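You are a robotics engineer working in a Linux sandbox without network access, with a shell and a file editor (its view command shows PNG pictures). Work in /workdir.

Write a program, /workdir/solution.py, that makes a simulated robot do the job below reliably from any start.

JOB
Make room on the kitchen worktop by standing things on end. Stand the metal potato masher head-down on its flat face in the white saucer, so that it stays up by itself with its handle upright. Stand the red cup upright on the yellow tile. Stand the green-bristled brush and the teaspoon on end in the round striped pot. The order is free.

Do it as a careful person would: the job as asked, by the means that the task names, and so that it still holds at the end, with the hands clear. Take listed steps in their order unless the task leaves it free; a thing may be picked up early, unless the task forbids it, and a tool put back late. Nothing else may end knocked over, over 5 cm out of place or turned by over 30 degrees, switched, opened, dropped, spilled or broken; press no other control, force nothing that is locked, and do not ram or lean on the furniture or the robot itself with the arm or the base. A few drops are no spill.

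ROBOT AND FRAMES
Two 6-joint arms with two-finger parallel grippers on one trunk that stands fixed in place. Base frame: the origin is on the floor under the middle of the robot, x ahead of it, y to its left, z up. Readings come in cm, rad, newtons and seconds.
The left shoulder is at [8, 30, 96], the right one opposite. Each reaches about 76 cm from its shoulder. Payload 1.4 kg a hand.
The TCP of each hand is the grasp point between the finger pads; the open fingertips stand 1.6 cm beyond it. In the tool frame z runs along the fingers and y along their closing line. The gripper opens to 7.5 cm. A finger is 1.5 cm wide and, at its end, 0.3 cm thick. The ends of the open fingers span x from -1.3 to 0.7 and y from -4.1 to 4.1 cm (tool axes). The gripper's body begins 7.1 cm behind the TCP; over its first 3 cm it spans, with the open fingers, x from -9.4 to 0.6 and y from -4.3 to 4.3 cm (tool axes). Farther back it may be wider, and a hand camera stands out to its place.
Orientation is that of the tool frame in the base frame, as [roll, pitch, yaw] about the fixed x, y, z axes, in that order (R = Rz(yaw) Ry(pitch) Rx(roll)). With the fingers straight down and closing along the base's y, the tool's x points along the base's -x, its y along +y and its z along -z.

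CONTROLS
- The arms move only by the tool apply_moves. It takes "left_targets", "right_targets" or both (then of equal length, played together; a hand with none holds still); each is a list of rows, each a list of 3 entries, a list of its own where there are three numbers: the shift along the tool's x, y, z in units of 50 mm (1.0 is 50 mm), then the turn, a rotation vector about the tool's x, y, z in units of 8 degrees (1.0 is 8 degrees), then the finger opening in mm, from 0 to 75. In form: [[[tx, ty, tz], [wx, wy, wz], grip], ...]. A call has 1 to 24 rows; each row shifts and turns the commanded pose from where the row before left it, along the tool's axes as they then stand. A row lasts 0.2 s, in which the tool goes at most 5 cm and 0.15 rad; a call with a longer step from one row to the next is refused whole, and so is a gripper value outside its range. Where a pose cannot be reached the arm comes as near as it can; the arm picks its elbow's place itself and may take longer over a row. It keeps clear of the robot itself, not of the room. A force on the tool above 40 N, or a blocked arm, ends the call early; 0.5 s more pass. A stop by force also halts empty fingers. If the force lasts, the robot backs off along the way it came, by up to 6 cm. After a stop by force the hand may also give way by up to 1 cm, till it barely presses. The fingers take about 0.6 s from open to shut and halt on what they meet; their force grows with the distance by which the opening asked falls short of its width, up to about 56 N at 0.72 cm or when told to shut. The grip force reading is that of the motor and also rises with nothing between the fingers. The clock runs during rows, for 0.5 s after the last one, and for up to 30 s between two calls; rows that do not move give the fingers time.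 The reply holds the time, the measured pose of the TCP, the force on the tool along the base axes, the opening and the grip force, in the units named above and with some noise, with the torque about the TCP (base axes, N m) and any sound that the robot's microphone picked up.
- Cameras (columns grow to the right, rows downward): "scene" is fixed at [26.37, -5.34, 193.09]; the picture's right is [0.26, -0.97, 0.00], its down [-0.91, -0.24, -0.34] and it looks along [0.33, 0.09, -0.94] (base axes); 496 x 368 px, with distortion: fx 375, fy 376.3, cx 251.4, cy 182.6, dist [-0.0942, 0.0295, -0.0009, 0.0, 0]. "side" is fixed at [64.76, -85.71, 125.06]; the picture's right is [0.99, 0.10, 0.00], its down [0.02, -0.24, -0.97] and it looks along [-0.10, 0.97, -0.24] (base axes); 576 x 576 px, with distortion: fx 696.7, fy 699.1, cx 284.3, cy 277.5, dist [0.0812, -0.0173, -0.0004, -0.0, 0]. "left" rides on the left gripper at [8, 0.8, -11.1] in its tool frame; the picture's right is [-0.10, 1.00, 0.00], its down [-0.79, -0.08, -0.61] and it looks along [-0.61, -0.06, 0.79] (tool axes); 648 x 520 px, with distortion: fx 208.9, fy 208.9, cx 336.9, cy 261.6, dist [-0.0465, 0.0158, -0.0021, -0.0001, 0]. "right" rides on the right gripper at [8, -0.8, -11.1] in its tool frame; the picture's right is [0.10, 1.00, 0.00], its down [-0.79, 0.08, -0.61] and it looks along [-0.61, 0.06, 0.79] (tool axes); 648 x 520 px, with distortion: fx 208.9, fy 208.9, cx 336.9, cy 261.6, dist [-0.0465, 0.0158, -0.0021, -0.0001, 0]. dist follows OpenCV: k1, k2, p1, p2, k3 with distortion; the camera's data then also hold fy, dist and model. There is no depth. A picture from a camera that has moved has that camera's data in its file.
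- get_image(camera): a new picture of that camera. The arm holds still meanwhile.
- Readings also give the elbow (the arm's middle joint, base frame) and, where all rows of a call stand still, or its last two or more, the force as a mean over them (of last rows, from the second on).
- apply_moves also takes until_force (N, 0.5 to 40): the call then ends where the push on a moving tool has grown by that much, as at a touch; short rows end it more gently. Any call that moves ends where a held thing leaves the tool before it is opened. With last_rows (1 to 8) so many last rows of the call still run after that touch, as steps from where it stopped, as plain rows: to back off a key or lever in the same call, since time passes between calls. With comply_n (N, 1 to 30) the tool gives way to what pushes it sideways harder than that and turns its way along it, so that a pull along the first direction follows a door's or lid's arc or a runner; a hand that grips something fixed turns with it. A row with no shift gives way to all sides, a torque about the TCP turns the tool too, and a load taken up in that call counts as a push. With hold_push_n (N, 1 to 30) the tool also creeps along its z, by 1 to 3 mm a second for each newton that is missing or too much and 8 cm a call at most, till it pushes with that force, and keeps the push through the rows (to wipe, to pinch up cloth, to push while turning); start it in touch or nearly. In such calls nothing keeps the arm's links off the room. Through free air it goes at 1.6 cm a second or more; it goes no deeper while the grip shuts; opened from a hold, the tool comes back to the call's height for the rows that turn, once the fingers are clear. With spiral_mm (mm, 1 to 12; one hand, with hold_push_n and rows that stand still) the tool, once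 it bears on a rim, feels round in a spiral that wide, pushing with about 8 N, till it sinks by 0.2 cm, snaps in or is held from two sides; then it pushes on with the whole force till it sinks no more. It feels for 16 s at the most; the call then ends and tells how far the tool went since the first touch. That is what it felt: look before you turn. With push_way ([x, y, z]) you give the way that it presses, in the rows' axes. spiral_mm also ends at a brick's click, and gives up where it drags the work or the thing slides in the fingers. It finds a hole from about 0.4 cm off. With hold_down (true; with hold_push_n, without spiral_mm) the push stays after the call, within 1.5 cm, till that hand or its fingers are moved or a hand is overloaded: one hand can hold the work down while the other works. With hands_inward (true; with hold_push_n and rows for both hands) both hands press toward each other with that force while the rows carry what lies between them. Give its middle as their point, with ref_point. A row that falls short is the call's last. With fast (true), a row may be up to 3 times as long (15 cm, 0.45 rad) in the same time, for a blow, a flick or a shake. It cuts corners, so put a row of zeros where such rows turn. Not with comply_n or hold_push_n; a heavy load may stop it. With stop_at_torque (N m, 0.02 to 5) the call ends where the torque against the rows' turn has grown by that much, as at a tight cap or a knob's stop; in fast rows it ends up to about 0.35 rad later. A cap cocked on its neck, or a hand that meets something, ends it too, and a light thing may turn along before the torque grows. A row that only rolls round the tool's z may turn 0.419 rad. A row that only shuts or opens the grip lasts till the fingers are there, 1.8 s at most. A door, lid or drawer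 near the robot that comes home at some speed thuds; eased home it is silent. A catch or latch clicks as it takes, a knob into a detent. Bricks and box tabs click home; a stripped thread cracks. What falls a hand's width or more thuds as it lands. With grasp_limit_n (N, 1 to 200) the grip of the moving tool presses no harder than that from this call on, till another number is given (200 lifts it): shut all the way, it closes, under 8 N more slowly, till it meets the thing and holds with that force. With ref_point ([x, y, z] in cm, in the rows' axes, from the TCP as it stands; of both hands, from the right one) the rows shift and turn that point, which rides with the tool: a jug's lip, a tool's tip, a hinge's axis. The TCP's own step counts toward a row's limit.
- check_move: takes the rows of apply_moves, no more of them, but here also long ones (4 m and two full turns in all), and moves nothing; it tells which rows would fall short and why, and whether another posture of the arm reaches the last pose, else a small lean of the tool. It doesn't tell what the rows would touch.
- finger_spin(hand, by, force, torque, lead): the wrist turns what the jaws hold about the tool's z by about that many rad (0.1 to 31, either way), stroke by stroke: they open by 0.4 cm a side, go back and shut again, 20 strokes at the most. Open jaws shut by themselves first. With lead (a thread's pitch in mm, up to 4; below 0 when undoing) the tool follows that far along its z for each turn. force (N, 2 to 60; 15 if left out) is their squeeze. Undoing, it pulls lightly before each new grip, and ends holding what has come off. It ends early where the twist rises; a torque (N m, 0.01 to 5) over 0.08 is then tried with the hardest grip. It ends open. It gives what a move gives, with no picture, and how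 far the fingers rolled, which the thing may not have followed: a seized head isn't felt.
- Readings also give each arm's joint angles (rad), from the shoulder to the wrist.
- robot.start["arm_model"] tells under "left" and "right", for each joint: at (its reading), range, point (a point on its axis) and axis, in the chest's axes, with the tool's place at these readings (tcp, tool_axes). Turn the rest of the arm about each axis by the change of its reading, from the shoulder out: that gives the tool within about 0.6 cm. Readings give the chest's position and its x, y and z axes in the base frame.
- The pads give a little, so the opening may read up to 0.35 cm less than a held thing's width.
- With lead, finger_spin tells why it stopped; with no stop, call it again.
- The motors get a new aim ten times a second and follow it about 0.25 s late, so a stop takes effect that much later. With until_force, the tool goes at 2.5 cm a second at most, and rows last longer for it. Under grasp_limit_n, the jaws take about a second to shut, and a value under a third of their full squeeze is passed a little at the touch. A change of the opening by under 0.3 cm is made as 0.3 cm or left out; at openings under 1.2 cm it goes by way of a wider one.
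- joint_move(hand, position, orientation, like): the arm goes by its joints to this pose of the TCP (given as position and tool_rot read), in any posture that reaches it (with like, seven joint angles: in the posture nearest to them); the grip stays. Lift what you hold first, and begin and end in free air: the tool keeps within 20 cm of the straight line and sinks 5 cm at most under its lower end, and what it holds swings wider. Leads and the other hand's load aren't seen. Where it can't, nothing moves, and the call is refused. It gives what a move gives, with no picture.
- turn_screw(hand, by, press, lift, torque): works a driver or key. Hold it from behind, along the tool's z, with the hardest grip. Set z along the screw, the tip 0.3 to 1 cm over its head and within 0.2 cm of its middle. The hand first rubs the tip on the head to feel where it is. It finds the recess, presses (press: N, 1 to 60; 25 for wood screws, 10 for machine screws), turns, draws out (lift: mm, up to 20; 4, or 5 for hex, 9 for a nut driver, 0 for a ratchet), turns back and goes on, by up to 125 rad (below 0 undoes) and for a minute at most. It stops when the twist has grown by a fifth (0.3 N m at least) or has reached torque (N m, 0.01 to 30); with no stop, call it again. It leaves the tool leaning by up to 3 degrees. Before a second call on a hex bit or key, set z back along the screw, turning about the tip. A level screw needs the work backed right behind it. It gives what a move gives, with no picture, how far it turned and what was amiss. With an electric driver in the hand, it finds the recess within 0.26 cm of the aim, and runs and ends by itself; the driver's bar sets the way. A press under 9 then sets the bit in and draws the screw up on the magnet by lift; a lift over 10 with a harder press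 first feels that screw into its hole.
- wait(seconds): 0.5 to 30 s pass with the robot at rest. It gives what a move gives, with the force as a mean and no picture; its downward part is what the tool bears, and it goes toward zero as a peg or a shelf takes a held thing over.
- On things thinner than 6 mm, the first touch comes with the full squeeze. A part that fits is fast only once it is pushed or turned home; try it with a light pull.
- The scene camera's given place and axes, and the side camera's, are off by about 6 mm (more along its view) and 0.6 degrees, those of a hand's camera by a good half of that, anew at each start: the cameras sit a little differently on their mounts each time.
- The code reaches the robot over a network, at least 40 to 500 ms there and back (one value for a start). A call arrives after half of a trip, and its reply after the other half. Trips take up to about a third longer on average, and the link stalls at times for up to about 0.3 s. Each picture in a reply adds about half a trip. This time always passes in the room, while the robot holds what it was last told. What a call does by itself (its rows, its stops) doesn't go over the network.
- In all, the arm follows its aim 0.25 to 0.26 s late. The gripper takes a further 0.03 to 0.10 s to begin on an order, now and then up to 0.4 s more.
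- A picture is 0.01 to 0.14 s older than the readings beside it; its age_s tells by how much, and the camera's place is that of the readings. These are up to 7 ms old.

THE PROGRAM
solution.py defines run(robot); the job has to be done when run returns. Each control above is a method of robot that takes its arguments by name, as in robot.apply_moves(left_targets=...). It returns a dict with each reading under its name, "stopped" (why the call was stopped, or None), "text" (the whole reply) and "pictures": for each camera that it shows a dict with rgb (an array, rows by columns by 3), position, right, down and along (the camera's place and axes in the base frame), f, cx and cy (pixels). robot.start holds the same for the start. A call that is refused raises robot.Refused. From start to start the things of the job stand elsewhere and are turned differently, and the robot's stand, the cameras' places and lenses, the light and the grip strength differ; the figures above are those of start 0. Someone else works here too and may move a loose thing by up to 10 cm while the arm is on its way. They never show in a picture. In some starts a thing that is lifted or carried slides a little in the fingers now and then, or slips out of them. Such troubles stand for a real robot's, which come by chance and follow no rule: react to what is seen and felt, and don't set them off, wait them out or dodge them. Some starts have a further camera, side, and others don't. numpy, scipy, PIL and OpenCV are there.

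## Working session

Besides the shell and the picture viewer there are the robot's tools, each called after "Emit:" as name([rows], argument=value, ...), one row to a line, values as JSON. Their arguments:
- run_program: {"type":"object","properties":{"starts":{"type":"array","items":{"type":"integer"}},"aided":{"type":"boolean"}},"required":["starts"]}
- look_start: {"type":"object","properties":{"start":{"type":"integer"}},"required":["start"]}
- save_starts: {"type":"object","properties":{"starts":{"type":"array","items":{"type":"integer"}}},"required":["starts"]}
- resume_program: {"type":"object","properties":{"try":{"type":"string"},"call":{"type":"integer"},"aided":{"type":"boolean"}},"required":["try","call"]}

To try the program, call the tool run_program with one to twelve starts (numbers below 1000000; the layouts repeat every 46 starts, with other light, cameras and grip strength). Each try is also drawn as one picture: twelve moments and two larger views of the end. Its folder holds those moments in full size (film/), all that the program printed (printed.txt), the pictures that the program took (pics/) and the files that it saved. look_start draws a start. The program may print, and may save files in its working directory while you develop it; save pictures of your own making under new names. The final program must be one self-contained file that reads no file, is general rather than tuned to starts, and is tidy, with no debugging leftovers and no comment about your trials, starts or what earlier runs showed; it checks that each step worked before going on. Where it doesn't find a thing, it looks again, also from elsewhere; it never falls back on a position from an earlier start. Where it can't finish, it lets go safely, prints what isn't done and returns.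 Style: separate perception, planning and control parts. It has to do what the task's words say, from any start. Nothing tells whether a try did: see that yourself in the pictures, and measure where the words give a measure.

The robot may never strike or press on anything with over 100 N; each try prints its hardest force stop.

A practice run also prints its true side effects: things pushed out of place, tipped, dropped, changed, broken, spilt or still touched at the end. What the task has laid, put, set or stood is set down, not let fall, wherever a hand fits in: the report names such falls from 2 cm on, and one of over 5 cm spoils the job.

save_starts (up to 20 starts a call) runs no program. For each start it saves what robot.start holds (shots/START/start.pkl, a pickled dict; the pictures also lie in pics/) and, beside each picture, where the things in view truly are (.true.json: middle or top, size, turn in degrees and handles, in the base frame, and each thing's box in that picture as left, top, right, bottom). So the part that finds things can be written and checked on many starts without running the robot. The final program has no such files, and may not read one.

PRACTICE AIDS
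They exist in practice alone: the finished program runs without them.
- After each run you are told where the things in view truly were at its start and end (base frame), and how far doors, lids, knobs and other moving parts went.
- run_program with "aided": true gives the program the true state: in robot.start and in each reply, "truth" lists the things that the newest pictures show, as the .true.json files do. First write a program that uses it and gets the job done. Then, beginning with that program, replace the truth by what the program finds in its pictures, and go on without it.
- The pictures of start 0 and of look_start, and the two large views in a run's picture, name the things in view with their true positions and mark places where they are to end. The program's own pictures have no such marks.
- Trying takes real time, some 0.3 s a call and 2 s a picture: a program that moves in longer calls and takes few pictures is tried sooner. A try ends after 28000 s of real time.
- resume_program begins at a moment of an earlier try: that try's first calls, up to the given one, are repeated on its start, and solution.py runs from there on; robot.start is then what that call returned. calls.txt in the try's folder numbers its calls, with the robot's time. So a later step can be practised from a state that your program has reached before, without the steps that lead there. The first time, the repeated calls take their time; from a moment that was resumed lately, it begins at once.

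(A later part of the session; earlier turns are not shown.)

```bash
cd /workdir && cat src/p1*.py src/p2*.py
```

```text
# ======================================================================
# Geometry and kinematics
# ======================================================================

def unit(v):
    return v / np.maximum(np.linalg.norm(v, axis=-1, keepdims=True), 1e-9)


def shift(x, y=None, z=None):
    """Translation by a vector, or by three numbers."""
    v = np.asarray(x, float) if y is None else np.stack(np.broadcast_arrays(x, y, z), -1)
    pose = np.tile(np.eye(4), v.shape[:-1] + (1, 1))
    pose[..., :3, 3] = v
    return pose


def turn(axis, angle):
    """Rotation about the axis 'x', 'y' or 'z'."""
    i, j = {"x": (1, 2), "y": (2, 0), "z": (0, 1)}[axis]
    pose = np.tile(np.eye(4), np.shape(angle) + (1, 1))
    pose[..., i, i] = pose[..., j, j] = np.cos(angle)
    pose[..., j, i] = np.sin(angle)
    pose[..., i, j] = -np.sin(angle)
    return pose


def screw(twist):
    """Pose from six numbers: a translation and a rotation vector."""
    twist = np.asarray(twist, float)
    pose = shift(twist[..., :3])
    matrices = Rotation.from_rotvec(twist[..., 3:].reshape(-1, 3)).as_matrix()
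    pose[..., :3, :3] = matrices.reshape(twist.shape[:-1] + (3, 3))
    return pose


def unscrew(pose):
    vectors = Rotation.from_matrix(pose[..., :3, :3].reshape(-1, 3, 3)).as_rotvec()
    return np.concatenate([pose[..., :3, 3], vectors.reshape(pose.shape[:-2] + (3,))], -1)


def inverse(pose):
    result = pose.copy()
    result[..., :3, :3] = np.swapaxes(pose[..., :3, :3], -1, -2)
    result[..., :3, 3] = -np.einsum("...ji,...j->...i", pose[..., :3, :3], pose[..., :3, 3])
    return result


def apply(pose, points):
    """Points (n, 3) or one point (3,), given in the pose's frame."""
    points = np.asarray(points, pose.dtype)
    if points.ndim == 1:
        return pose[..., :3, :3] @ points + pose[..., :3, 3]
    return points @ np.swapaxes(pose[..., :3, :3], -1, -2) + pose[..., None, :3, 3]


def origin(pose):
    return pose[..., :3, 3]


def levelled(pose):
    """A pose at the same place and with the same heading, but upright."""
    return shift(origin(pose)) @ turn("z", np.arctan2(pose[1, 0], pose[0, 0]))


def between_pads(motion):
    """That part of a motion in the tool frame which keeps a thing flat between the fingers."""
    return screw(unscrew(motion) * (1, 0, 1, 0, 1, 0))


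def apart(a, b):
    """Level distance between two poses."""
    return np.linalg.norm(a[..., :2, 3] - b[..., :2, 3], axis=-1)


def offset(a, b, lever=10.0):
    """How far two poses differ, counting their turn by what it does at a lever's end."""
    twist = unscrew(inverse(a) @ b)
    return np.linalg.norm(twist[..., :3], axis=-1) + lever * np.linalg.norm(twist[..., 3:], axis=-1)


def angle_between(a, b):
    return np.arccos(np.clip(np.sum(unit(a) * unit(b), -1), -1, 1))


def grid(*axes):
    """Every combination of the axes' values, as one flat array for each axis."""
    return [a.ravel() for a in np.meshgrid(*axes, indexing="ij")]


def batches(count, size):
    """The numbers up to a count, in runs of about a size."""
    return np.array_split(np.arange(count), count // size + 1)


def subdivide(start, goal, marks, step):
    """Postures between two, so dense that the marks on the arm move about a step at a time."""
    moves = np.diff(marks(np.linspace(start, goal, 5)), axis=0)
    return np.linspace(start, goal, int(4 * np.linalg.norm(moves, axis=-1).max() / step) + 2)


def opposite(hand):
    return HANDS[1 - HANDS.index(hand)]


def tool_pose(position, heading, tilt, roll=0.0):
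    """Tool whose fingers are tilted from straight down toward the heading."""
    return shift(position) @ turn("z", heading) @ turn("y", np.pi - tilt) @ turn("z", roll)


@dataclass
class Arm:
    """Kinematics from an arm's joint readings: yaw, three pitches, side and roll.

    Without errors it gives the pose that the robot reads, with them the true one.
    errors: 6 joint offsets, 3 sags of the pitch joints, 3 for a shift of the whole arm.
    """
    hand: str
    errors: np.ndarray = field(default_factory=lambda: np.zeros(12))

    SHOULDER, UPPER, FORE, WRIST, TOOL = 2.0, 26.4, (-6.0, 0, 24.5), 7.4, (4.4, 0, 16.65)
    # The elbow is kept well short of straight, where a soft arm is hard to hold still.
    LOW = np.array([-2.5, -1.52, 0.5, -1.526, -1.526, -2.048])
    HIGH = np.array([2.5, 2.04, 3.04, 1.526, 1.526, 2.048])
    HOME = np.array([0, 0.137, 2.065, 0.935, 0, 0])
    ELBOW_IN_TRANSIT = 0.75

    def __post_init__(self):
        """The position readings are about right at home, in spite of the offsets."""
        self.side = 1 if self.hand == "left" else -1
        self.base = np.array([6.0, 30.0 * self.side, 96.0])
        drift = origin(self._chain(self.HOME + self._offset(self.HOME))[-1]
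                       - self._chain(self.HOME)[-1])
        self.base += self.errors[9:] - drift

    def _offset(self, q):
        chain = np.triu(np.ones((3, 3)))
        lever = np.sin(q[..., 1:4] @ chain - [0, 0.24, 0]) @ chain.T
        offset = self.errors[:6] + np.zeros_like(q)
        offset[..., 1:4] += self.errors[6:9] * (lever - [1.5, 1.2, 0.5])
        return offset

    def _chain(self, q):
        q = np.moveaxis(q, -1, 0)
        upper = shift(self.base) @ turn("z", q[0]) @ shift(self.SHOULDER, 0, 0) @ turn("y", q[1])
        fore = upper @ shift(0, 0, self.UPPER) @ turn("y", q[2])
        wrist = fore @ shift(self.FORE) @ turn("y", q[3])
        knuckle = wrist @ shift(0, 0, self.WRIST) @ turn("x", q[4])
        return upper, fore, wrist, knuckle @ turn("z", q[5]) @ shift(self.TOOL)

    def links(self, q):
        """Poses of upper arm, forearm, wrist and tool."""
        q = np.asarray(q, float)
        return self._chain(q + self._offset(q))

    def tool(self, q):
        return self.links(q)[-1]

    def joints(self, tool):
        """Joint readings for tool poses; the elbow is beyond its end where the arm is too short."""
        x, y, z = np.moveaxis(apply(tool, -np.array(self.TOOL)) - self.base, -1, 0)
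        yaw = np.arctan2(y, x)
        cos, sin = np.cos(yaw)[..., None], np.sin(yaw)[..., None]
        ahead = cos * tool[..., 0, :3] + sin * tool[..., 1, :3]
        aside = cos * tool[..., 1, :3] - sin * tool[..., 0, :3]
        pitch = (np.arctan2(ahead[..., 2], tool[..., 2, 2]) + 1) % (2 * np.pi) - 1
        side = -np.arcsin(np.clip(aside[..., 2], -1, 1))
        roll = np.arctan2(aside[..., 0], aside[..., 1])
        out = np.hypot(x, y) - self.SHOULDER - self.WRIST * np.sin(pitch)
        up = z - self.WRIST * np.cos(pitch)
        upper, fore = self.UPPER, np.linalg.norm(self.FORE)
        cosine = (out ** 2 + up ** 2 - upper ** 2 - fore ** 2) / (2 * upper * fore)
        bend = np.arccos(np.clip(cosine, -1, 1))
        shoulder = np.arctan2(out, up) - np.arctan2(fore * np.sin(bend),
                                                    upper + fore * np.cos(bend))
        elbow = bend + np.arctan2(-self.FORE[0], self.FORE[2])
        q = np.stack([yaw, shoulder, elbow, pitch - shoulder - elbow, side, roll], -1)
        return q - self._offset(q - self.errors[:6])

    def outlooks(self):
        """A stock of postures with the hand over the worktop, and their tool poses."""
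        q = np.random.default_rng(0).uniform((-1.1, -0.8, self.ELBOW_IN_TRANSIT, -1.4, -1.2, -1.8),
                                             (1.1, 1.7, 2.7, 1.4, 1.2, 1.8), (60000, 6))
        tools = np.concatenate([self.tool(some) for some in np.split(q, 10)])
        fit = (tools[:, 0, 3] > 24) & (np.abs(tools[:, 2, 3] - 113) < 17) & (tools[:, 2, 2] < 0.3)
        return q[fit], tools[fit]

    def within_limits(self, q, least_elbow=LOW[2]):
        """The nearest posture allowed; an arm that is too straight draws its hand in."""
        short = np.maximum(least_elbow - q[..., 2:3], 0)
        return np.clip(q + short * (0, -0.49, 1, -0.51, 0, 0), self.LOW, self.HIGH)

    def leeway(self, q):
        """How far the joints are from their ends; below zero where out of reach."""
        return np.minimum(q - self.LOW, self.HIGH - q).min(-1)


# ======================================================================
# Shapes of the things and of the robot
# ======================================================================

def line(*corners, step=1.0):
    """Points along a polyline and its direction there. Further columns are carried along."""
    corners = np.array(corners, float)
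    runs = np.diff(corners[:, :3], axis=0)
    marks = np.r_[0, np.cumsum(np.linalg.norm(runs, axis=1))]
    count = max(1, round(marks[-1] / step))
    at = (np.arange(count) + 0.5) * marks[-1] / count
    points = np.stack([np.interp(at, marks, column) for column in corners.T], 1)
    return points, unit(runs[np.searchsorted(marks, at) - 1])


def ring(radius, z, count, x=0.0):
    angles = 2 * np.pi * (np.arange(count) + 0.5) / count
    out = np.stack([np.cos(angles), np.sin(angles), 0 * angles], 1)
    return out * radius + [x, 0, z], np.cross(UP, out)


def box(x, y, z, step):
    """Outline of a level rectangle, counter-clockwise."""
    return line((x, y, z), (-x, y, z), (-x, -y, z), (x, -y, z), (x, y, z), step=step)


def facing(tangents, slope):
    """Outward normals of a level outline, raised by slope; zero where seen from all sides."""
    if slope is None:
        return 0 * tangents
    return np.cross(tangents, UP) * np.cos(slope * DEG) + UP * np.sin(slope * DEG)


def crease(curve, slope=None):
    """Edge probes on a sharp edge: point, tangent, two half axes (none) and normal."""
    points, tangents = curve
    return np.stack([points, tangents, 0 * points, 0 * points, facing(tangents, slope)], 1)


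def rod(curve, thin, normal=0):
    """Edge probes on both outlines of a rod; its points carry half width and half thickness."""
    points, tangents = curve
    across = unit(np.cross(tangents, thin))
    axes = [across * points[:, 3:4], np.cross(across, tangents) * points[:, 4:5], 0 * across + normal]
    return np.concatenate([np.stack([points[:, :3], side * tangents] + axes, 1)
                           for side in (1, -1)])


def spots(colour, *curves, slope=None, normal=0):
    """Colour probes: the colour's name, points and normals."""
    return (colour, np.concatenate([points[:, :3] for points, _ in curves]),
            facing(np.concatenate([tangents for _, tangents in curves]), slope) + normal)


def lathe(*profile):
    """Dense points on a body of revolution, from (radius, z) corners."""
    points = line(*[(r, 0, z) for r, z in profile], step=0.25)[0]
    return np.concatenate([ring(r, z, 4 + int(r * 25))[0] for r, _, z in points])


def strip(*corners, thin):
    """Dense points in a rod; its corners carry half width and half thickness."""
    points, tangents = line(*corners, step=0.2)
    across = unit(np.cross(tangents, thin))
    return np.concatenate([points[:, :3] + a * across * points[:, 3:4]
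                           + b * np.cross(across, tangents) * points[:, 4:5]
                           for a in np.linspace(-1, 1, 1 + 2 * int(4 * points[:, 3].max() + 1))
                           for b in (-1, 1)])


class Shape:
    """A thing in its own frame, whose origin is where it rests on the worktop.

    edges and spots are probes to find it with, solid is a cloud of points that fills it,
    and rests are the ways it can lie, the usual one first.
    """
    CELL, BORDER = 0.25, 5.0

    def __init__(self, name, edges, spots=(), solid=(), rests=(np.eye(4),)):
        self.name, self.spots, self.rests = name, spots, np.array(rests)
        self.edges = np.concatenate(edges).astype(np.float32)
        self.middle = (self.edges[:, 0].min(0) + self.edges[:, 0].max(0)) / 2
        if solid:
            cloud = np.concatenate(solid)
            self.corner = cloud.min(0) - self.BORDER
            cells = np.rint((cloud - self.corner) / self.CELL).astype(int)
            empty = np.ones(cells.max(0) + int(self.BORDER / self.CELL), bool)
            empty[tuple(cells.T)] = False
            self.distances = (ndimage.distance_transform_edt(empty) * self.CELL).astype(np.float32)
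            self.hull = self._spread_out(cloud, 40)
            self.long_axis = np.eye(3)[np.ptp(cloud, axis=0).argmax()]

    @staticmethod
    def _spread_out(cloud, count):
        chosen, gaps = [], np.linalg.norm(cloud - cloud.mean(0), axis=1)
        for _ in range(count):
            chosen.append(cloud[gaps.argmax()])
            gaps = np.minimum(gaps if len(chosen) > 1 else np.inf,
                              np.linalg.norm(cloud - chosen[-1], axis=1))
        return np.array(chosen)

    def distance(self, points):
        """Distance from the thing to points given in its frame."""
        cells = np.ascontiguousarray((points.reshape(-1, 3) - self.corner).T, np.float32) / self.CELL
        inside = np.clip(cells, 0, np.float32(self.distances.shape)[:, None] - 1)
        near = self.distances[tuple((inside + 0.5).astype(np.int32))]
        return (near + np.sqrt(np.sum((cells - inside) ** 2, 0)) * self.CELL).reshape(points.shape[:-1])


def masher_shape():
    handle = (0, 0, 7.5, 0.8, 0.22), (0, 0, 24.5, 0.8, 0.22)
    wires = [(x, 0, z, 0.22, 0.22) for x, z in ((-2.85, 0.7), (0, 7.4), (2.85, 0.7))]
    eye = [(1.13 * np.sin(a), 0, 25.7 - 1.13 * np.cos(a), 0.17, 0.17)
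           for a in np.linspace(0, 2 * np.pi, 9)]
    plate = (-3.3, 0, 0.15, 1.75, 0.15), (3.3, 0, 0.15, 1.75, 0.15)
    return Shape(
        "masher",
        [rod(line(*handle, step=1.4), Y), rod(line(*wires, step=1.4), Y), rod(line(*eye), Y),
         crease(box(3.3, 1.75, 0.15, 1.0))],
        [spots("steel", line(*handle, step=2.5)), spots("dark", box(2.3, 0.9, 0.3, 2.2))],
        [strip(*handle, thin=Y), strip(*wires, thin=Y), strip(*eye, thin=Y), strip(*plate, thin=UP)],
        [np.eye(4), shift(0, 12, 1.75) @ turn("x", 93.4 * DEG),
         shift(12, 0, 3.3) @ turn("y", -94.5 * DEG)])


def cup_shape():
    body = (0, 0, 0.5, 2.78, 2.78), (0, 0, 5.9, 3.25, 3.25)
    handle = [(x, 0, z, 0.5, 0.5) for x, z in ((3.3, 5.0), (5.2, 5.0), (6.2, 4.4), (6.5, 3.3),
                                               (6.1, 2.1), (5.0, 1.45), (3.0, 1.3))]
    return Shape(
        "cup",
        [rod(line(*body), Y), rod(line(*handle), Y, X + UP), crease(ring(2.97, 5.92, 20)),
         crease(ring(3.22, 5.95, 16), 150), crease(ring(2.68, 0.2, 16), -15)],
        [spots("red", ring(3.1, 4.6, 8), ring(2.85, 1.8, 8), slope=-5),
         spots("red", line(*handle[:4], step=0.9), normal=X + UP),
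         spots("pale", ring(1.8, 5.9, 5), slope=90)],
        [lathe((0, 0), (2.65, 0), (3.2, 6)), strip(*handle, thin=Y)],
        [np.eye(4)] + [shift(0, 0, 2.6) @ turn("y", 84.3 * DEG) @ turn("z", side * 65 * DEG)
                       for side in (1, -1)])


def spoon_shape():
    handle = [(-7, 0, 0.12, 0.33, 0.1), (-5.5, 0, 0.18, 0.38, 0.1), (-4, 0, 0.35, 0.36, 0.1),
              (-2, 0, 0.7, 0.3, 0.1), (0, 0, 1.0, 0.22, 0.1), (2.3, 0, 1.3, 0.18, 0.1)]
    angles = np.linspace(0, 2 * np.pi, 17)
    rim = np.stack([4.72 - 2.3 * np.cos(angles), -1.45 * np.sin(angles),
                    1.05 + 0.25 * np.cos(angles)], 1)
    bowl = [(x, 0, 0.65, y, 0.3 * y) for x, y, _ in rim[8:] * (1, 1, 0)]
    return Shape(
        "teaspoon",
        [rod(line(*handle, step=0.8), UP), crease(line(*rim[1:-1], step=0.7)),
         crease(line((-7, 0.1, 0.12), (-7, -0.1, 0.12)))],
        [],
        [strip(*handle, thin=UP), strip(*bowl, thin=UP)])


def brush_shape():
    handle = [(-10.3, 0, 0.55, 0.85, 0.5), (-7.5, 0, 0.55, 0.95, 0.5), (-3, 0, 0.55, 0.8, 0.5),
              (1, 0, 0.55, 0.95, 0.5), (4.3, 0, 0.55, 1.25, 0.5)]
    head = (4.3, 0, 0.55, 1.7, 0.55), (10.3, 0, 0.55, 1.75, 0.45)
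    return Shape(
        "brush",
        [rod(line(*handle), UP), rod(line(*head), UP),
         crease(line((4.3, -1.2, 0.8), (4.3, 1.2, 0.8), step=0.6)),
         crease(line((10.3, -1.4, 0.55), (10.3, 1.4, 0.55), step=0.7)),
         crease(line((-10.3, -0.5, 0.55), (-10.3, 0.5, 0.55), step=0.5))],
        [spots("green", *[line((4.5, y, 0.7), (10.1, y, 0.7), step=1.4) for y in (-0.9, 0.9)])],
        [strip(*handle, thin=UP), strip(*head, thin=UP)])


def pot_shape():
    wall = ((3.6, 0), (4.0, 1.1), (5.3, 2.4), (6.0, 4.0), (6.3, 5.8), (5.9, 8.1), (5.5, 9.2),
            (4.9, 10.1), (3.7, 11.5), (3.3, 11.9), (2.9, 11.7))
    stripes = ((3.2, 11.95, None), (3.7, 11.55, 50), (4.9, 10.1, 35), (5.5, 9.15, 25),
               (5.8, 8.1, 15), (5.9, 3.9, -15))
    return Shape(
        "pot",
        [crease(ring(r, z, 16), slope) for r, z, slope in stripes],
        [spots("yellow", ring(4.3, 10.85, 10), slope=45),
         spots("red", ring(5.2, 9.7, 8), ring(6.15, 7, 8), slope=20)],
        [lathe(*wall)])


def saucer_shape():
    return Shape(
        "saucer",
        [crease(ring(6.5, 1.0, 40)), crease(ring(3.8, 0.4, 8))],
        [spots("white", ring(5.5, 1.2, 10), ring(2.2, 0.5, 4)), spots("wood", ring(8.5, 0, 8))],
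        [lathe((0, 0.4), (3.75, 0.4), (4.9, 1.2), (6.5, 1.6))])


def tile_shape():
    return Shape(
        "tile",
        [crease(box(5.2, 5.2, 1.2, 1.0))],
        [spots("yellow", box(4.3, 4.3, 1.2, 2.2)), spots("wood", ring(9.5, 0, 6))],
        [strip((-5.25, 0, 0.6, 5.25, 0.55), (5.25, 0, 0.6, 5.25, 0.55), thin=UP)])


def hob_shape():
    """The row of knobs, from the front one on, with the hob's and the worktop's edges."""
    knobs = (0, 12, 24)
    return Shape(
        "hob",
        [rod(line((x, 0, 1, 1.6, 1.6), (x, 0, 3.2, 1.5, 1.5), step=0.7), Y) for x in knobs]
        + [crease(line((-5, -5, 0.3), (30, -5, 0.3), step=3)),
           crease(line((-14.7, -60, 0), (-14.7, 10, 0), step=4))],
        [spots("dark", *[ring(0.6, 2.2, 3, x) for x in knobs]),
         spots("white", line((-5, -3.4, 0.6), (29, -3.4, 0.6), step=6)),
         spots("wood", line((-11, -20, 0), (-11, 10, 0), step=6))])


def fingers_shape():
    """The open fingers' outlines toward the hand's camera, in the tool frame."""
    outline = np.array([(-4.1, 3.75, -3.65), (-0.45, 3.75, 1.25), (0.45, 3.8, 1.58),
                        (0.47, 4.05, 1.55), (0.75, 4.36, -1.55), (1.1, 5.75, -5.7)])
    return Shape("fingers", [crease(line(*outline * (1, side, 1), step=0.3)) for side in (1, -1)])


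class Body:
    """Balls (x, y, z, radius) that fill an arm, in the frames of its links."""
    UPPER = [(0, 0, z, 3.5) for z in (15, 20)] + [(0, 0, 26.4, 4.8)]
    FORE = [(-4.5, 0, 3, 4.2)] + [(-6, 0, z, 3.2) for z in (8, 12, 16, 20)]
    WRIST = [(0, 0, 0, 4.5), (0, 0, 7.4, 3.8), (-6.6, 0, 7.4, 4.2)]
    HAND = ([(-4.4, 0, z, 3.2) for z in (-9, -12.5)] + [(-8, 0, -10, 2.4)]
            + [(x, y, -7.6, 1.9) for x in (-0.8, -4.4, -8) for y in (-3.2, 0, 3.2)]
            + [(x, 0, -11.4, 1.2) for x in (0.5, 3, 5.5)] + [(8.5, 0, -11.6, 2.1)])
    # Balls (x, z, radius) that lie behind a finger's pad, from the tip on.
    FINGER = np.array([(0, 1.15, 0.45), (0.1, 0.3, 0.55), (-0.9, 0, 0.55), (0.1, -0.9, 0.7),
                       (-1.9, -1.3, 0.7), (0, -2.4, 0.95), (-3.4, -2.9, 0.95), (-0.2, -4.3, 1.3),
                       (-5.6, -4.4, 1.1), (-0.3, -6, 1.4), (-8.4, -5.7, 1.3)])
    RADII = np.r_[np.array(UPPER + FORE + WRIST + HAND)[:, 3], np.tile(FINGER[:, 2], 2)]
    LINKS = slice(0, len(UPPER + FORE + WRIST))
    FINGERS = slice(-2 * len(FINGER), None)

    @classmethod
    def centres(cls, links, opening):
        """The balls' centres, for the links' poses."""
        x, z, radius = cls.FINGER.T
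        fingers = [np.stack([x, side * (opening / 2 + radius), z], 1) for side in (1, -1)]
        parts = [np.array(part)[:, :3] for part in (cls.UPPER, cls.FORE, cls.WRIST, cls.HAND)]
        parts[-1] = np.concatenate([parts[-1]] + fingers)
        return np.concatenate([apply(link, part) for link, part in zip(links, parts)], -2)

    @staticmethod
    def blocks(opening):
        """Corners of convex blocks that hold what a hand's camera sees of the hand."""
        finger = np.array([(0.6, 0, 1.7), (-0.6, 0, 1.5), (0.6, 0.4, 1.7), (1.2, 2.3, -5.4),
                           (1.2, 2.3, -6.6), (1.2, 0, -6.6), (-6, 0, -6), (-5, 2, -7)])
        return [(finger + (0, opening / 2, 0)) * (1, side, 1) for side in (1, -1)] + [
            np.stack(grid((1.1, -9), (-4.6, 4.6), (-5.9, -8.4)), 1),
            np.stack(grid((-1.5, -6), (-2.8, 2.8), (-8, -15)), 1)]
```

Emit:
run_program(starts=[2001,2007,2013,2019,2025,2031,2037,2043], aided=false)

```text
start 2001: the program ran to its end; ended at 407 s after 239 calls; force stops 0; side effects: none; picture: runs/027_start2001/film.png
truly, at the start (base frame, cm): potato masher middle [62.0, 2.2, 104.5], turned 0.0 degrees; dishwasher tablet saucer middle [75.0, 23.0, 91.8], turned -90.0 degrees; coffee cup middle [44.8, -23.8, 94.0], turned -80.0 degrees; tile trivet middle [64.2, -16.5, 91.6], turned -28.0 degrees; pastry brush middle [61.3, 16.7, 91.6], turned -100.0 degrees; striped pot middle [47.8, -1.6, 96.9], turned -90.0 degrees; teaspoon middle [38.8, 14.2, 91.7], turned 86.0 degrees; dishwasher start button middle [38.0, -20.1, 77.1], slid to -0.0 (shut 0.0, open 0.2); oven temperature dial middle [34.5, 47.1, 80.6], turned to 0.0 degrees (shut 0.0, open 260.0); dishwasher power button middle [38.0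, 13.9, 77.1], slid to -0.0 (shut 0.0, open 0.2); hob front left knob middle [50.3, 39.6, 93.0], turned to 0.0 degrees (shut 0.0, open 160.0); dishwasher program dial middle [37.1, 7.9, 77.7], turned to 0.0 degrees (shut 0.0, open 240.0); hob back left knob middle [62.3, 39.6, 93.0], turned to 0.0 degrees (shut 0.0, open 160.0); hob back right knob middle [74.3, 39.6, 93.0], turned to 0.0 degrees (shut 0.0, open 160.0)
truly, at the end (base frame, cm): potato masher middle [74.9, 22.7, 105.0], turned -4.0 degrees; dishwasher tablet saucer middle [75.0, 23.0, 91.8], turned -90.0 degrees; coffee cup middle [63.8, -18.2, 95.2], turned -112.0 degrees; tile trivet middle [64.2, -16.5, 91.6], turned -28.0 degrees; pastry brush middle [49.6, -0.9, 101.7], turned -146.0 degrees; striped pot middle [47.8, -1.6, 96.9], turned -90.0 degrees; teaspoon middle [46.2, -0.3, 98.1], turned 0.0 degrees; hob front left knob middle [50.3, 39.6, 93.0], turned to 0.0 degrees (shut 0.0, open 160.0); oven temperature dial middle [34.5, 47.1, 80.6], turned to 0.0 degrees (shut 0.0, open 260.0); kettle lid middle [17.2, -80.2, 112.5], turned to -0.0 degrees (shut 0.0, open 82.0); kettle middle [18.7, -77.8, 102.4], turned 60.0 degrees; kettle switch middle [28.2, -80.6, 94.8], turned to 0.0 degrees (shut 0.0, open 14.0); hob back left knob middle [62.3, 39.6, 93.0], turned to 0.0 degrees (shut 0.0, open 160.0); kettle base middle [17.1, -80.6, 92.1], turned 60.0 degrees
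truly, parts that move: dishwasher start button slides from 0 (shut) to 2 (open) mm: -0 at the start, -0 to -0 on the way, -0 at the end; oven temperature dial turns from 0 (shut) to 260 (open) degrees: 0 at the start, 0 to 0 on the way, 0 at the end; dishwasher power button slides from 0 (shut) to 2 (open) mm: -0 at the start, -0 to -0 on the way, -0 at the end; hob front left knob turns from 0 (shut) to 160 (open) degrees: 0 at the start, 0 to 0 on the way, 0 at the end; dishwasher program dial turns from 0 (shut) to 240 (open) degrees: 0 at the start, 0 to 0 on the way, 0 at the end; hob back left knob turns from 0 (shut) to 160 (open) degrees: 0 at the start, 0 to 0 on the way, 0 at the end; hob back right knob turns from 0 (shut) to 160 (open) degrees: 0 at the start, 0 to 0 on the way, 0 at the end; kettle lid turns from 0 (shut) to 82 (open) degrees: -0 at the start, -0 to -0 on the way, -0 at the end
Setback: the teaspoon or its place has shifted.
Setback: the fingers did not close on the brush.
Setback: the brush or its place has shifted.
All four things stand in their places.

start 2007: the program ran to its end; ended at 451 s after 239 calls; force stops 0; side effects: none; picture: runs/027_start2007/film.png
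truly, at the start (base frame, cm): potato masher middle [62.0, 2.2, 104.5], turned 0.0 degrees; dishwasher tablet saucer middle [75.0, 23.0, 91.8], turned -90.0 degrees; coffee cup middle [46.2, -16.0, 94.0], turned -164.0 degrees; tile trivet middle [66.6, -16.2, 91.6], turned -58.0 degrees; pastry brush middle [48.8, 20.0, 91.6], turned 108.0 degrees; striped pot middle [47.8, -1.6, 96.9], turned -90.0 degrees; teaspoon middle [38.7, 13.7, 91.7], turned 101.0 degrees; dishwasher start button middle [38.0, -20.1, 77.1], slid to -0.0 (shut 0.0, open 0.2); oven temperature dial middle [34.5, 47.1, 80.6], turned to 0.0 degrees (shut 0.0, open 260.0); dishwasher power button middle [38.0, 13.9, 77.1], slid to -0.0 (shut 0.0, open 0.2); hob front left knob middle [50.3, 39.6, 93.0], turned to 0.0 degrees (shut 0.0, open 160.0); dishwasher program dial middle [37.1, 7.9, 77.7], turned to 0.0 degrees (shut 0.0, open 240.0); hob back left knob middle [62.3, 39.6, 93.0], turned to 0.0 degrees (shut 0.0, open 160.0); hob back right knob middle [74.3, 39.6, 93.0], turned to 0.0 degrees (shut 0.0, open 160.0)
truly, at the end (base frame, cm): potato masher middle [75.0, 22.9, 105.0], turned -4.0 degrees; dishwasher tablet saucer middle [75.0, 23.0, 91.8], turned -90.0 degrees; coffee cup middle [64.9, -15.7, 95.2], turned 175.0 degrees; tile trivet middle [66.6, -16.2, 91.6], turned -58.0 degrees; pastry brush middle [46.8, -1.9, 101.7], turned 4.0 degrees; striped pot middle [47.8, -1.6, 96.9], turned -90.0 degrees; teaspoon middle [49.9, -1.1, 98.3], turned 169.0 degrees; hob front left knob middle [50.3, 39.6, 93.0], turned to 0.0 degrees (shut 0.0, open 160.0); oven temperature dial middle [34.5, 47.1, 80.6], turned to 0.0 degrees (shut 0.0, open 260.0); kettle lid middle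 [17.2, -80.2, 112.5], turned to -0.0 degrees (shut 0.0, open 82.0); kettle middle [18.7, -77.8, 102.4], turned 60.0 degrees; kettle switch middle [28.2, -80.6, 94.8], turned to 0.0 degrees (shut 0.0, open 14.0); hob back left knob middle [62.3, 39.6, 93.0], turned to 0.0 degrees (shut 0.0, open 160.0); kettle base middle [17.1, -80.6, 92.1], turned 60.0 degrees
truly, parts that move: dishwasher start button slides from 0 (shut) to 2 (open) mm: -0 at the start, -0 to -0 on the way, -0 at the end; oven temperature dial turns from 0 (shut) to 260 (open) degrees: 0 at the start, 0 to 0 on the way, 0 at the end; dishwasher power button slides from 0 (shut) to 2 (open) mm: -0 at the start, -0 to -0 on the way, -0 at the end; hob front left knob turns from 0 (shut) to 160 (open) degrees: 0 at the start, 0 to 0 on the way, 0 at the end; dishwasher program dial turns from 0 (shut) to 240 (open) degrees: 0 at the start, 0 to 0 on the way, 0 at the end; hob back left knob turns from 0 (shut) to 160 (open) degrees: 0 at the start, 0 to 0 on the way, 0 at the end; hob back right knob turns from 0 (shut) to 160 (open) degrees: 0 at the start, 0 to 0 on the way, 0 at the end; kettle lid turns from 0 (shut) to 82 (open) degrees: -0 at the start, -0 to -0 on the way, -0 at the end
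Setback: the masher or its place has shifted.
All four things stand in their places.

start 2013: the program ran to its end; ended at 453 s after 227 calls; force stops 0; side effects: none; picture: runs/027_start2013/film.png
truly, at the start (base frame, cm): potato masher middle [57.0, -2.8, 104.5], turned 0.0 degrees; dishwasher tablet saucer middle [70.0, 18.0, 91.8], turned -90.0 degrees; coffee cup middle [39.1, -28.2, 94.0], turned -67.0 degrees; tile trivet middle [63.6, -13.6, 91.6], turned -38.0 degrees; pastry brush middle [53.8, 13.8, 91.6], turned -51.0 degrees; striped pot middle [42.8, -6.6, 96.9], turned -90.0 degrees; teaspoon middle [36.1, 23.6, 91.7], turned 142.0 degrees; hob front left knob middle [45.3, 34.6, 93.0], turned to 0.0 degrees (shut 0.0, open 160.0); oven temperature dial middle [29.5, 42.1, 80.6], turned to 0.0 degrees (shut 0.0, open 260.0); hob back left knob middle [57.3, 34.6, 93.0], turned to 0.0 degrees (shut 0.0, open 160.0); dishwasher power button middle [33.0, 8.9, 77.1], slid to -0.0 (shut 0.0, open 0.2); dishwasher start button middle [33.0, -25.1, 77.1], slid to -0.0 (shut 0.0, open 0.2); dishwasher program dial middle [32.1, 2.9, 77.7], turned to 0.0 degrees (shut 0.0, open 240.0); kettle middle [13.7, -82.8, 102.4], turned 60.0 degrees; hob back right knob middle [69.3, 34.6, 93.0], turned to 0.0 degrees (shut 0.0, open 160.0); kettle switch middle [23.2, -85.6, 94.8], turned to 0.0 degrees (shut 0.0, open 14.0)
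truly, at the end (base frame, cm): potato masher middle [70.0, 17.5, 105.0], turned 4.0 degrees; dishwasher tablet saucer middle [70.0, 18.0, 91.8], turned -90.0 degrees; coffee cup middle [65.7, -13.3, 95.2], turned -3.0 degrees; tile trivet middle [63.6, -13.6, 91.6], turned -38.0 degrees; pastry brush middle [41.1, -4.7, 101.6], turned 135.0 degrees; striped pot middle [42.8, -6.6, 96.9], turned -90.0 degrees; teaspoon middle [44.0, -8.1, 98.3], turned 123.0 degrees; hob front left knob middle [45.3, 34.6, 93.0], turned to 0.0 degrees (shut 0.0, open 160.0); oven temperature dial middle [29.5, 42.1, 80.6], turned to 0.0 degrees (shut 0.0, open 260.0); hob back left knob middle [57.3, 34.6, 93.0], turned to 0.0 degrees (shut 0.0, open 160.0); kettle middle [13.7, -82.8, 102.4], turned 60.0 degrees; kettle lid middle [12.2, -85.2, 112.5], turned to -0.0 degrees (shut 0.0, open 82.0); kettle switch middle [23.2, -85.6, 94.8], turned to 0.0 degrees (shut 0.0, open 14.0); oven mode dial middle [29.5, 76.1, 80.6], turned to 0.0 degrees (shut 0.0, open 270.0)
truly, parts that move: hob front left knob turns from 0 (shut) to 160 (open) degrees: 0 at the start, 0 to 0 on the way, 0 at the end; oven temperature dial turns from 0 (shut) to 260 (open) degrees: 0 at the start, 0 to 0 on the way, 0 at the end; hob back left knob turns from 0 (shut) to 160 (open) degrees: 0 at the start, 0 to 0 on the way, 0 at the end; dishwasher power button slides from 0 (shut) to 2 (open) mm: -0 at the start, -0 to -0 on the way, -0 at the end; dishwasher start button slides from 0 (shut) to 2 (open) mm: -0 at the start, -0 to -0 on the way, -0 at the end; dishwasher program dial turns from 0 (shut) to 240 (open) degrees: 0 at the start, 0 to 0 on the way, 0 at the end; hob back right knob turns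 from 0 (shut) to 160 (open) degrees: 0 at the start, 0 to 0 on the way, 0 at the end; kettle switch turns from 0 (shut) to 14 (open) degrees: 0 at the start, 0 to 0 on the way, 0 at the end
All four things stand in their places.

start 2019: the program ran to its end; ended at 344 s after 217 calls; force stops 0; side effects: none; picture: runs/027_start2019/film.png
truly, at the start (base frame, cm): potato masher middle [62.0, 2.2, 104.5], turned 0.0 degrees; dishwasher tablet saucer middle [75.0, 23.0, 91.8], turned -90.0 degrees; coffee cup middle [50.4, -28.7, 94.0], turned 176.0 degrees; tile trivet middle [70.3, -12.0, 91.6], turned -172.0 degrees; pastry brush middle [52.4, 22.9, 91.6], turned 143.0 degrees; striped pot middle [47.8, -1.6, 96.9], turned -90.0 degrees; teaspoon middle [38.8, 25.8, 91.7], turned -98.0 degrees; dishwasher start button middle [38.0, -20.1, 77.1], slid to -0.0 (shut 0.0, open 0.2); oven temperature dial middle [34.5, 47.1, 80.6], turned to 0.0 degrees (shut 0.0, open 260.0); dishwasher power button middle [38.0, 13.9, 77.1], slid to -0.0 (shut 0.0, open 0.2); hob front left knob middle [50.3, 39.6, 93.0], turned to 0.0 degrees (shut 0.0, open 160.0); dishwasher program dial middle [37.1, 7.9, 77.7], turned to 0.0 degrees (shut 0.0, open 240.0); hob back left knob middle [62.3, 39.6, 93.0], turned to 0.0 degrees (shut 0.0, open 160.0)
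truly, at the end (base frame, cm): potato masher middle [74.7, 22.5, 105.0], turned -4.0 degrees; dishwasher tablet saucer middle [75.0, 23.0, 91.8], turned -90.0 degrees; coffee cup middle [68.7, -12.6, 95.2], turned -167.0 degrees; tile trivet middle [70.3, -12.0, 91.6], turned -172.0 degrees; pastry brush middle [45.5, -0.7, 101.6], turned 166.0 degrees; striped pot middle [47.8, -1.6, 96.9], turned -90.0 degrees; teaspoon middle [48.3, -3.5, 98.3], turned 59.0 degrees; hob front left knob middle [50.3, 39.6, 93.0], turned to 0.0 degrees (shut 0.0, open 160.0); oven temperature dial middle [34.5, 47.1, 80.6], turned to 0.0 degrees (shut 0.0, open 260.0); kettle lid middle [17.2, -80.2, 112.5], turned to -0.0 degrees (shut 0.0, open 82.0); kettle middle [18.7, -77.8, 102.4], turned 60.0 degrees; kettle switch middle [28.2, -80.6, 94.8], turned to 0.0 degrees (shut 0.0, open 14.0); hob back left knob middle [62.3, 39.6, 93.0], turned to 0.0 degrees (shut 0.0, open 160.0); kettle base middle [17.1, -80.6, 92.1], turned 60.0 degrees
truly, parts that move: dishwasher start button slides from 0 (shut) to 2 (open) mm: -0 at the start, -0 to -0 on the way, -0 at the end; oven temperature dial turns from 0 (shut) to 260 (open) degrees: 0 at the start, 0 to 0 on the way, 0 at the end; dishwasher power button slides from 0 (shut) to 2 (open) mm: -0 at the start, -0 to -0 on the way, -0 at the end; hob front left knob turns from 0 (shut) to 160 (open) degrees: 0 at the start, 0 to 0 on the way, 0 at the end; dishwasher program dial turns from 0 (shut) to 240 (open) degrees: 0 at the start, 0 to 0 on the way, 0 at the end; hob back left knob turns from 0 (shut) to 160 (open) degrees: 0 at the start, 0 to 0 on the way, 0 at the end; kettle lid turns from 0 (shut) to 82 (open) degrees: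 -0 at the start, -0 to -0 on the way, -0 at the end; kettle switch turns from 0 (shut) to 14 (open) degrees: 0 at the start, 0 to 0 on the way, 0 at the end
All four things stand in their places.

start 2025: the program ran to its end; ended at 490 s after 246 calls; force stops 0; side effects: none; picture: runs/027_start2025/film.png
truly, at the start (base frame, cm): potato masher middle [62.0, 7.2, 104.5], turned 0.0 degrees; dishwasher tablet saucer middle [75.0, 28.0, 91.8], turned -90.0 degrees; coffee cup middle [53.2, -15.6, 94.0], turned -173.0 degrees; tile trivet middle [74.1, 6.0, 91.6], turned 87.0 degrees; pastry brush middle [51.0, 22.0, 91.6], turned -90.0 degrees; striped pot middle [47.8, 3.4, 96.9], turned -90.0 degrees; teaspoon middle [44.6, 22.0, 91.7], turned 82.0 degrees; dishwasher power button middle [38.0, 18.9, 77.1], slid to -0.0 (shut 0.0, open 0.2); dishwasher start button middle [38.0, -15.1, 77.1], slid to -0.0 (shut 0.0, open 0.2); dishwasher program dial middle [37.1, 12.9, 77.7], turned to 0.0 degrees (shut 0.0, open 240.0); oven temperature dial middle [34.5, 52.1, 80.6], turned to 0.0 degrees (shut 0.0, open 260.0); hob front left knob middle [50.3, 44.6, 93.0], turned to 0.0 degrees (shut 0.0, open 160.0); hob back left knob middle [62.3, 44.6, 93.0], turned to 0.0 degrees (shut 0.0, open 160.0)
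truly, at the end (base frame, cm): potato masher middle [75.2, 27.9, 105.0], turned -4.0 degrees; dishwasher tablet saucer middle [75.0, 28.0, 91.8], turned -90.0 degrees; coffee cup middle [72.3, 4.8, 95.2], turned -150.0 degrees; tile trivet middle [74.1, 6.0, 91.6], turned 87.0 degrees; pastry brush middle [47.3, 2.6, 101.7], turned -5.0 degrees; striped pot middle [47.8, 3.4, 96.9], turned -90.0 degrees; teaspoon middle [49.0, 4.3, 98.2], turned -100.0 degrees; hob front left knob middle [50.3, 44.6, 93.0], turned to 0.0 degrees (shut 0.0, open 160.0); kettle lid middle [17.2, -75.2, 112.5], turned to -0.0 degrees (shut 0.0, open 82.0); kettle middle [18.7, -72.8, 102.4], turned 60.0 degrees; oven temperature dial middle [34.5, 52.1, 80.6], turned to 0.0 degrees (shut 0.0, open 260.0); kettle switch middle [28.2, -75.6, 94.8], turned to 0.0 degrees (shut 0.0, open 14.0); kettle base middle [17.1, -75.6, 92.1], turned 60.0 degrees; hob back left knob middle [62.3, 44.6, 93.0], turned to 0.0 degrees (shut 0.0, open 160.0)
truly, parts that move: dishwasher power button slides from 0 (shut) to 2 (open) mm: -0 at the start, -0 to -0 on the way, -0 at the end; dishwasher start button slides from 0 (shut) to 2 (open) mm: -0 at the start, -0 to -0 on the way, -0 at the end; dishwasher program dial turns from 0 (shut) to 240 (open) degrees: 0 at the start, 0 to 0 on the way, 0 at the end; oven temperature dial turns from 0 (shut) to 260 (open) degrees: 0 at the start, 0 to 0 on the way, 0 at the end; hob front left knob turns from 0 (shut) to 160 (open) degrees: 0 at the start, 0 to 0 on the way, 0 at the end; hob back left knob turns from 0 (shut) to 160 (open) degrees: 0 at the start, 0 to 0 on the way, 0 at the end; kettle lid turns from 0 (shut) to 82 (open) degrees: -0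 at the start, -0 to -0 on the way, -0 at the end; kettle switch turns from 0 (shut) to 14 (open) degrees: 0 at the start, 0 to 0 on the way, 0 at the end
Setback: the teaspoon or its place has shifted.
All four things stand in their places.

start 2031: the program ran to its end; ended at 393 s after 217 calls; force stops 0; side effects: none; picture: runs/027_start2031/film.png
truly, at the start (base frame, cm): potato masher middle [62.0, -2.8, 104.5], turned 0.0 degrees; dishwasher tablet saucer middle [75.0, 18.0, 91.8], turned -90.0 degrees; coffee cup middle [49.1, -20.7, 94.0], turned -116.0 degrees; tile trivet middle [66.5, -15.3, 91.6], turned 43.0 degrees; pastry brush middle [59.4, 12.4, 91.6], turned -70.0 degrees; striped pot middle [47.8, -6.6, 96.9], turned -90.0 degrees; teaspoon middle [45.6, 6.6, 91.7], turned -146.0 degrees; dishwasher start button middle [38.0, -25.1, 77.1], slid to -0.0 (shut 0.0, open 0.2); oven temperature dial middle [34.5, 42.1, 80.6], turned to 0.0 degrees (shut 0.0, open 260.0); hob front left knob middle [50.3, 34.6, 93.0], turned to 0.0 degrees (shut 0.0, open 160.0); dishwasher power button middle [38.0, 8.9, 77.1], slid to -0.0 (shut 0.0, open 0.2); dishwasher program dial middle [37.1, 2.9, 77.7], turned to 0.0 degrees (shut 0.0, open 240.0); hob back left knob middle [62.3, 34.6, 93.0], turned to 0.0 degrees (shut 0.0, open 160.0); hob back right knob middle [74.3, 34.6, 93.0], turned to 0.0 degrees (shut 0.0, open 160.0)
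truly, at the end (base frame, cm): potato masher middle [75.1, 17.8, 105.0], turned -5.0 degrees; dishwasher tablet saucer middle [75.0, 18.0, 91.8], turned -90.0 degrees; coffee cup middle [66.1, -16.6, 95.2], turned -138.0 degrees; tile trivet middle [66.5, -15.3, 91.6], turned 43.0 degrees; pastry brush middle [47.3, -7.3, 101.7], turned -32.0 degrees; striped pot middle [47.8, -6.6, 96.9], turned -90.0 degrees; teaspoon middle [48.6, -8.4, 98.2], turned 46.0 degrees; hob front left knob middle [50.3, 34.6, 93.0], turned to 0.0 degrees (shut 0.0, open 160.0); oven temperature dial middle [34.5, 42.1, 80.6], turned to 0.0 degrees (shut 0.0, open 260.0); kettle lid middle [17.2, -85.2, 112.5], turned to -0.0 degrees (shut 0.0, open 82.0); kettle middle [18.7, -82.8, 102.4], turned 60.0 degrees; hob back left knob middle [62.3, 34.6, 93.0], turned to 0.0 degrees (shut 0.0, open 160.0); kettle switch middle [28.2, -85.6, 94.8], turned to 0.0 degrees (shut 0.0, open 14.0)
truly, parts that move: dishwasher start button slides from 0 (shut) to 2 (open) mm: -0 at the start, -0 to -0 on the way, -0 at the end; oven temperature dial turns from 0 (shut) to 260 (open) degrees: 0 at the start, 0 to 0 on the way, 0 at the end; hob front left knob turns from 0 (shut) to 160 (open) degrees: 0 at the start, 0 to 0 on the way, 0 at the end; dishwasher power button slides from 0 (shut) to 2 (open) mm: -0 at the start, -0 to -0 on the way, -0 at the end; dishwasher program dial turns from 0 (shut) to 240 (open) degrees: 0 at the start, 0 to 0 on the way, 0 at the end; hob back left knob turns from 0 (shut) to 160 (open) degrees: 0 at the start, 0 to 0 on the way, 0 at the end; hob back right knob turns from 0 (shut) to 160 (open) degrees: 0 at the start, 0 to 0 on the way, 0 at the end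; oven mode dial turns from 0 (shut) to 270 (open) degrees: 0 at the start, 0 to 0 on the way, 0 at the end
All four things stand in their places.

start 2037: the program ran to its end; ended at 349 s after 192 calls; force stops 0; side effects: none; picture: runs/027_start2037/film.png
truly, at the start (base frame, cm): potato masher middle [62.0, 2.2, 104.5], turned 0.0 degrees; dishwasher tablet saucer middle [75.0, 23.0, 91.8], turned -90.0 degrees; coffee cup middle [44.3, -21.7, 94.0], turned 21.0 degrees; tile trivet middle [63.6, -9.7, 91.6], turned -36.0 degrees; pastry brush middle [55.8, 20.8, 91.6], turned -115.0 degrees; striped pot middle [47.8, -1.6, 96.9], turned -90.0 degrees; teaspoon middle [44.5, 23.2, 91.7], turned -87.0 degrees; oven temperature dial middle [34.5, 47.1, 80.6], turned to 0.0 degrees (shut 0.0, open 260.0); dishwasher power button middle [38.0, 13.9, 77.1], slid to -0.0 (shut 0.0, open 0.2); hob front left knob middle [50.3, 39.6, 93.0], turned to 0.0 degrees (shut 0.0, open 160.0); dishwasher start button middle [38.0, -20.1, 77.1], slid to -0.0 (shut 0.0, open 0.2); dishwasher program dial middle [37.1, 7.9, 77.7], turned to 0.0 degrees (shut 0.0, open 240.0); hob back left knob middle [62.3, 39.6, 93.0], turned to 0.0 degrees (shut 0.0, open 160.0); kettle switch middle [28.2, -80.6, 94.8], turned to 0.0 degrees (shut 0.0, open 14.0); kettle middle [18.7, -77.8, 102.4], turned 60.0 degrees; kettle base middle [17.1, -80.6, 92.1], turned 60.0 degrees
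truly, at the end (base frame, cm): potato masher middle [75.0, 22.8, 105.0], turned -5.0 degrees; dishwasher tablet saucer middle [75.0, 23.0, 91.8], turned -90.0 degrees; coffee cup middle [65.3, -9.3, 95.2], turned -6.0 degrees; tile trivet middle [63.6, -9.7, 91.6], turned -36.0 degrees; pastry brush middle [48.0, 0.9, 101.7], turned 96.0 degrees; striped pot middle [47.8, -1.6, 96.9], turned -90.0 degrees; teaspoon middle [49.5, -2.5, 98.3], turned 131.0 degrees; hob front left knob middle [50.3, 39.6, 93.0], turned to 0.0 degrees (shut 0.0, open 160.0); oven temperature dial middle [34.5, 47.1, 80.6], turned to 0.0 degrees (shut 0.0, open 260.0); kettle lid middle [17.2, -80.2, 112.5], turned to -0.0 degrees (shut 0.0, open 82.0); kettle middle [18.7, -77.8, 102.4], turned 60.0 degrees; kettle switch middle [28.2, -80.6, 94.8], turned to 0.0 degrees (shut 0.0, open 14.0); hob back left knob middle [62.3, 39.6, 93.0], turned to 0.0 degrees (shut 0.0, open 160.0); kettle base middle [17.1, -80.6, 92.1], turned 60.0 degrees
truly, parts that move: oven temperature dial turns from 0 (shut) to 260 (open) degrees: 0 at the start, 0 to 0 on the way, 0 at the end; dishwasher power button slides from 0 (shut) to 2 (open) mm: -0 at the start, -0 to -0 on the way, -0 at the end; hob front left knob turns from 0 (shut) to 160 (open) degrees: 0 at the start, 0 to 0 on the way, 0 at the end; dishwasher start button slides from 0 (shut) to 2 (open) mm: -0 at the start, -0 to -0 on the way, -0 at the end; dishwasher program dial turns from 0 (shut) to 240 (open) degrees: 0 at the start, 0 to 0 on the way, 0 at the end; hob back left knob turns from 0 (shut) to 160 (open) degrees: 0 at the start, 0 to 0 on the way, 0 at the end; kettle switch turns from 0 (shut) to 14 (open) degrees: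 0 at the start, 0 to 0 on the way, 0 at the end; kettle lid turns from 0 (shut) to 82 (open) degrees: -0 at the start, -0 to -0 on the way, -0 at the end
Setback: the teaspoon is not where it was.
All four things stand in their places.

start 2043: the program ran to its end; ended at 432 s after 245 calls; force stops 1, the hardest at 40 N; side effects: none; picture: runs/027_start2043/film.png
truly, at the start (base frame, cm): potato masher middle [62.0, 2.2, 104.5], turned 0.0 degrees; dishwasher tablet saucer middle [75.0, 23.0, 91.8], turned -90.0 degrees; coffee cup middle [49.6, -28.3, 94.0], turned -10.0 degrees; tile trivet middle [66.1, -15.2, 91.6], turned 165.0 degrees; pastry brush middle [57.2, 21.5, 91.6], turned 96.0 degrees; striped pot middle [47.8, -1.6, 96.9], turned -90.0 degrees; teaspoon middle [48.2, 26.4, 91.7], turned -100.0 degrees; dishwasher start button middle [38.0, -20.1, 77.1], slid to -0.0 (shut 0.0, open 0.2); oven temperature dial middle [34.5, 47.1, 80.6], turned to 0.0 degrees (shut 0.0, open 260.0); dishwasher power button middle [38.0, 13.9, 77.1], slid to -0.0 (shut 0.0, open 0.2); hob front left knob middle [50.3, 39.6, 93.0], turned to 0.0 degrees (shut 0.0, open 160.0); dishwasher program dial middle [37.1, 7.9, 77.7], turned to 0.0 degrees (shut 0.0, open 240.0); hob back left knob middle [62.3, 39.6, 93.0], turned to 0.0 degrees (shut 0.0, open 160.0)
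truly, at the end (base frame, cm): potato masher middle [74.8, 22.6, 105.0], turned -4.0 degrees; dishwasher tablet saucer middle [75.0, 23.0, 91.8], turned -90.0 degrees; coffee cup middle [67.8, -13.1, 95.2], turned 41.0 degrees; tile trivet middle [66.1, -15.2, 91.6], turned 165.0 degrees; pastry brush middle [45.3, -1.9, 101.6], turned -176.0 degrees; striped pot middle [47.8, -1.6, 96.9], turned -90.0 degrees; teaspoon middle [48.2, -3.2, 98.2], turned 58.0 degrees; hob front left knob middle [50.3, 39.6, 93.0], turned to 0.0 degrees (shut 0.0, open 160.0); oven temperature dial middle [34.5, 47.1, 80.6], turned to 0.0 degrees (shut 0.0, open 260.0); kettle lid middle [17.2, -80.2, 112.5], turned to -0.0 degrees (shut 0.0, open 82.0); kettle middle [18.7, -77.8, 102.4], turned 60.0 degrees; kettle switch middle [28.2, -80.6, 94.8], turned to 0.0 degrees (shut 0.0, open 14.0); hob back left knob middle [62.3, 39.6, 93.0], turned to 0.0 degrees (shut 0.0, open 160.0); kettle base middle [17.1, -80.6, 92.1], turned 60.0 degrees
truly, parts that move: dishwasher start button slides from 0 (shut) to 2 (open) mm: -0 at the start, -0 to -0 on the way, -0 at the end; oven temperature dial turns from 0 (shut) to 260 (open) degrees: 0 at the start, 0 to 0 on the way, 0 at the end; dishwasher power button slides from 0 (shut) to 2 (open) mm: -0 at the start, -0 to -0 on the way, -0 at the end; hob front left knob turns from 0 (shut) to 160 (open) degrees: 0 at the start, 0 to 0 on the way, 0 at the end; dishwasher program dial turns from 0 (shut) to 240 (open) degrees: 0 at the start, 0 to 0 on the way, 0 at the end; hob back left knob turns from 0 (shut) to 160 (open) degrees: 0 at the start, 0 to 0 on the way, 0 at the end; kettle lid turns from 0 (shut) to 82 (open) degrees: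 -0 at the start, -0 to -0 on the way, -0 at the end; kettle switch turns from 0 (shut) to 14 (open) degrees: 0 at the start, 0 to 0 on the way, 0 at the end
Setback: the left arm was stopped: stopped in row 7 (left hand): the held thing left the tool; the commanded pose is now the measured one.
Setback: the left arm was stopped: stopped in row 7 (left hand): the held thing left the tool; the commanded pose is now the measured one.
Setback: the left arm was stopped: stopped in row 4 (left hand): the force on the tool passed its limit at 40 N (the readings are from after the stop); the commanded pose is now the measured one.
All four things stand in their places.
```

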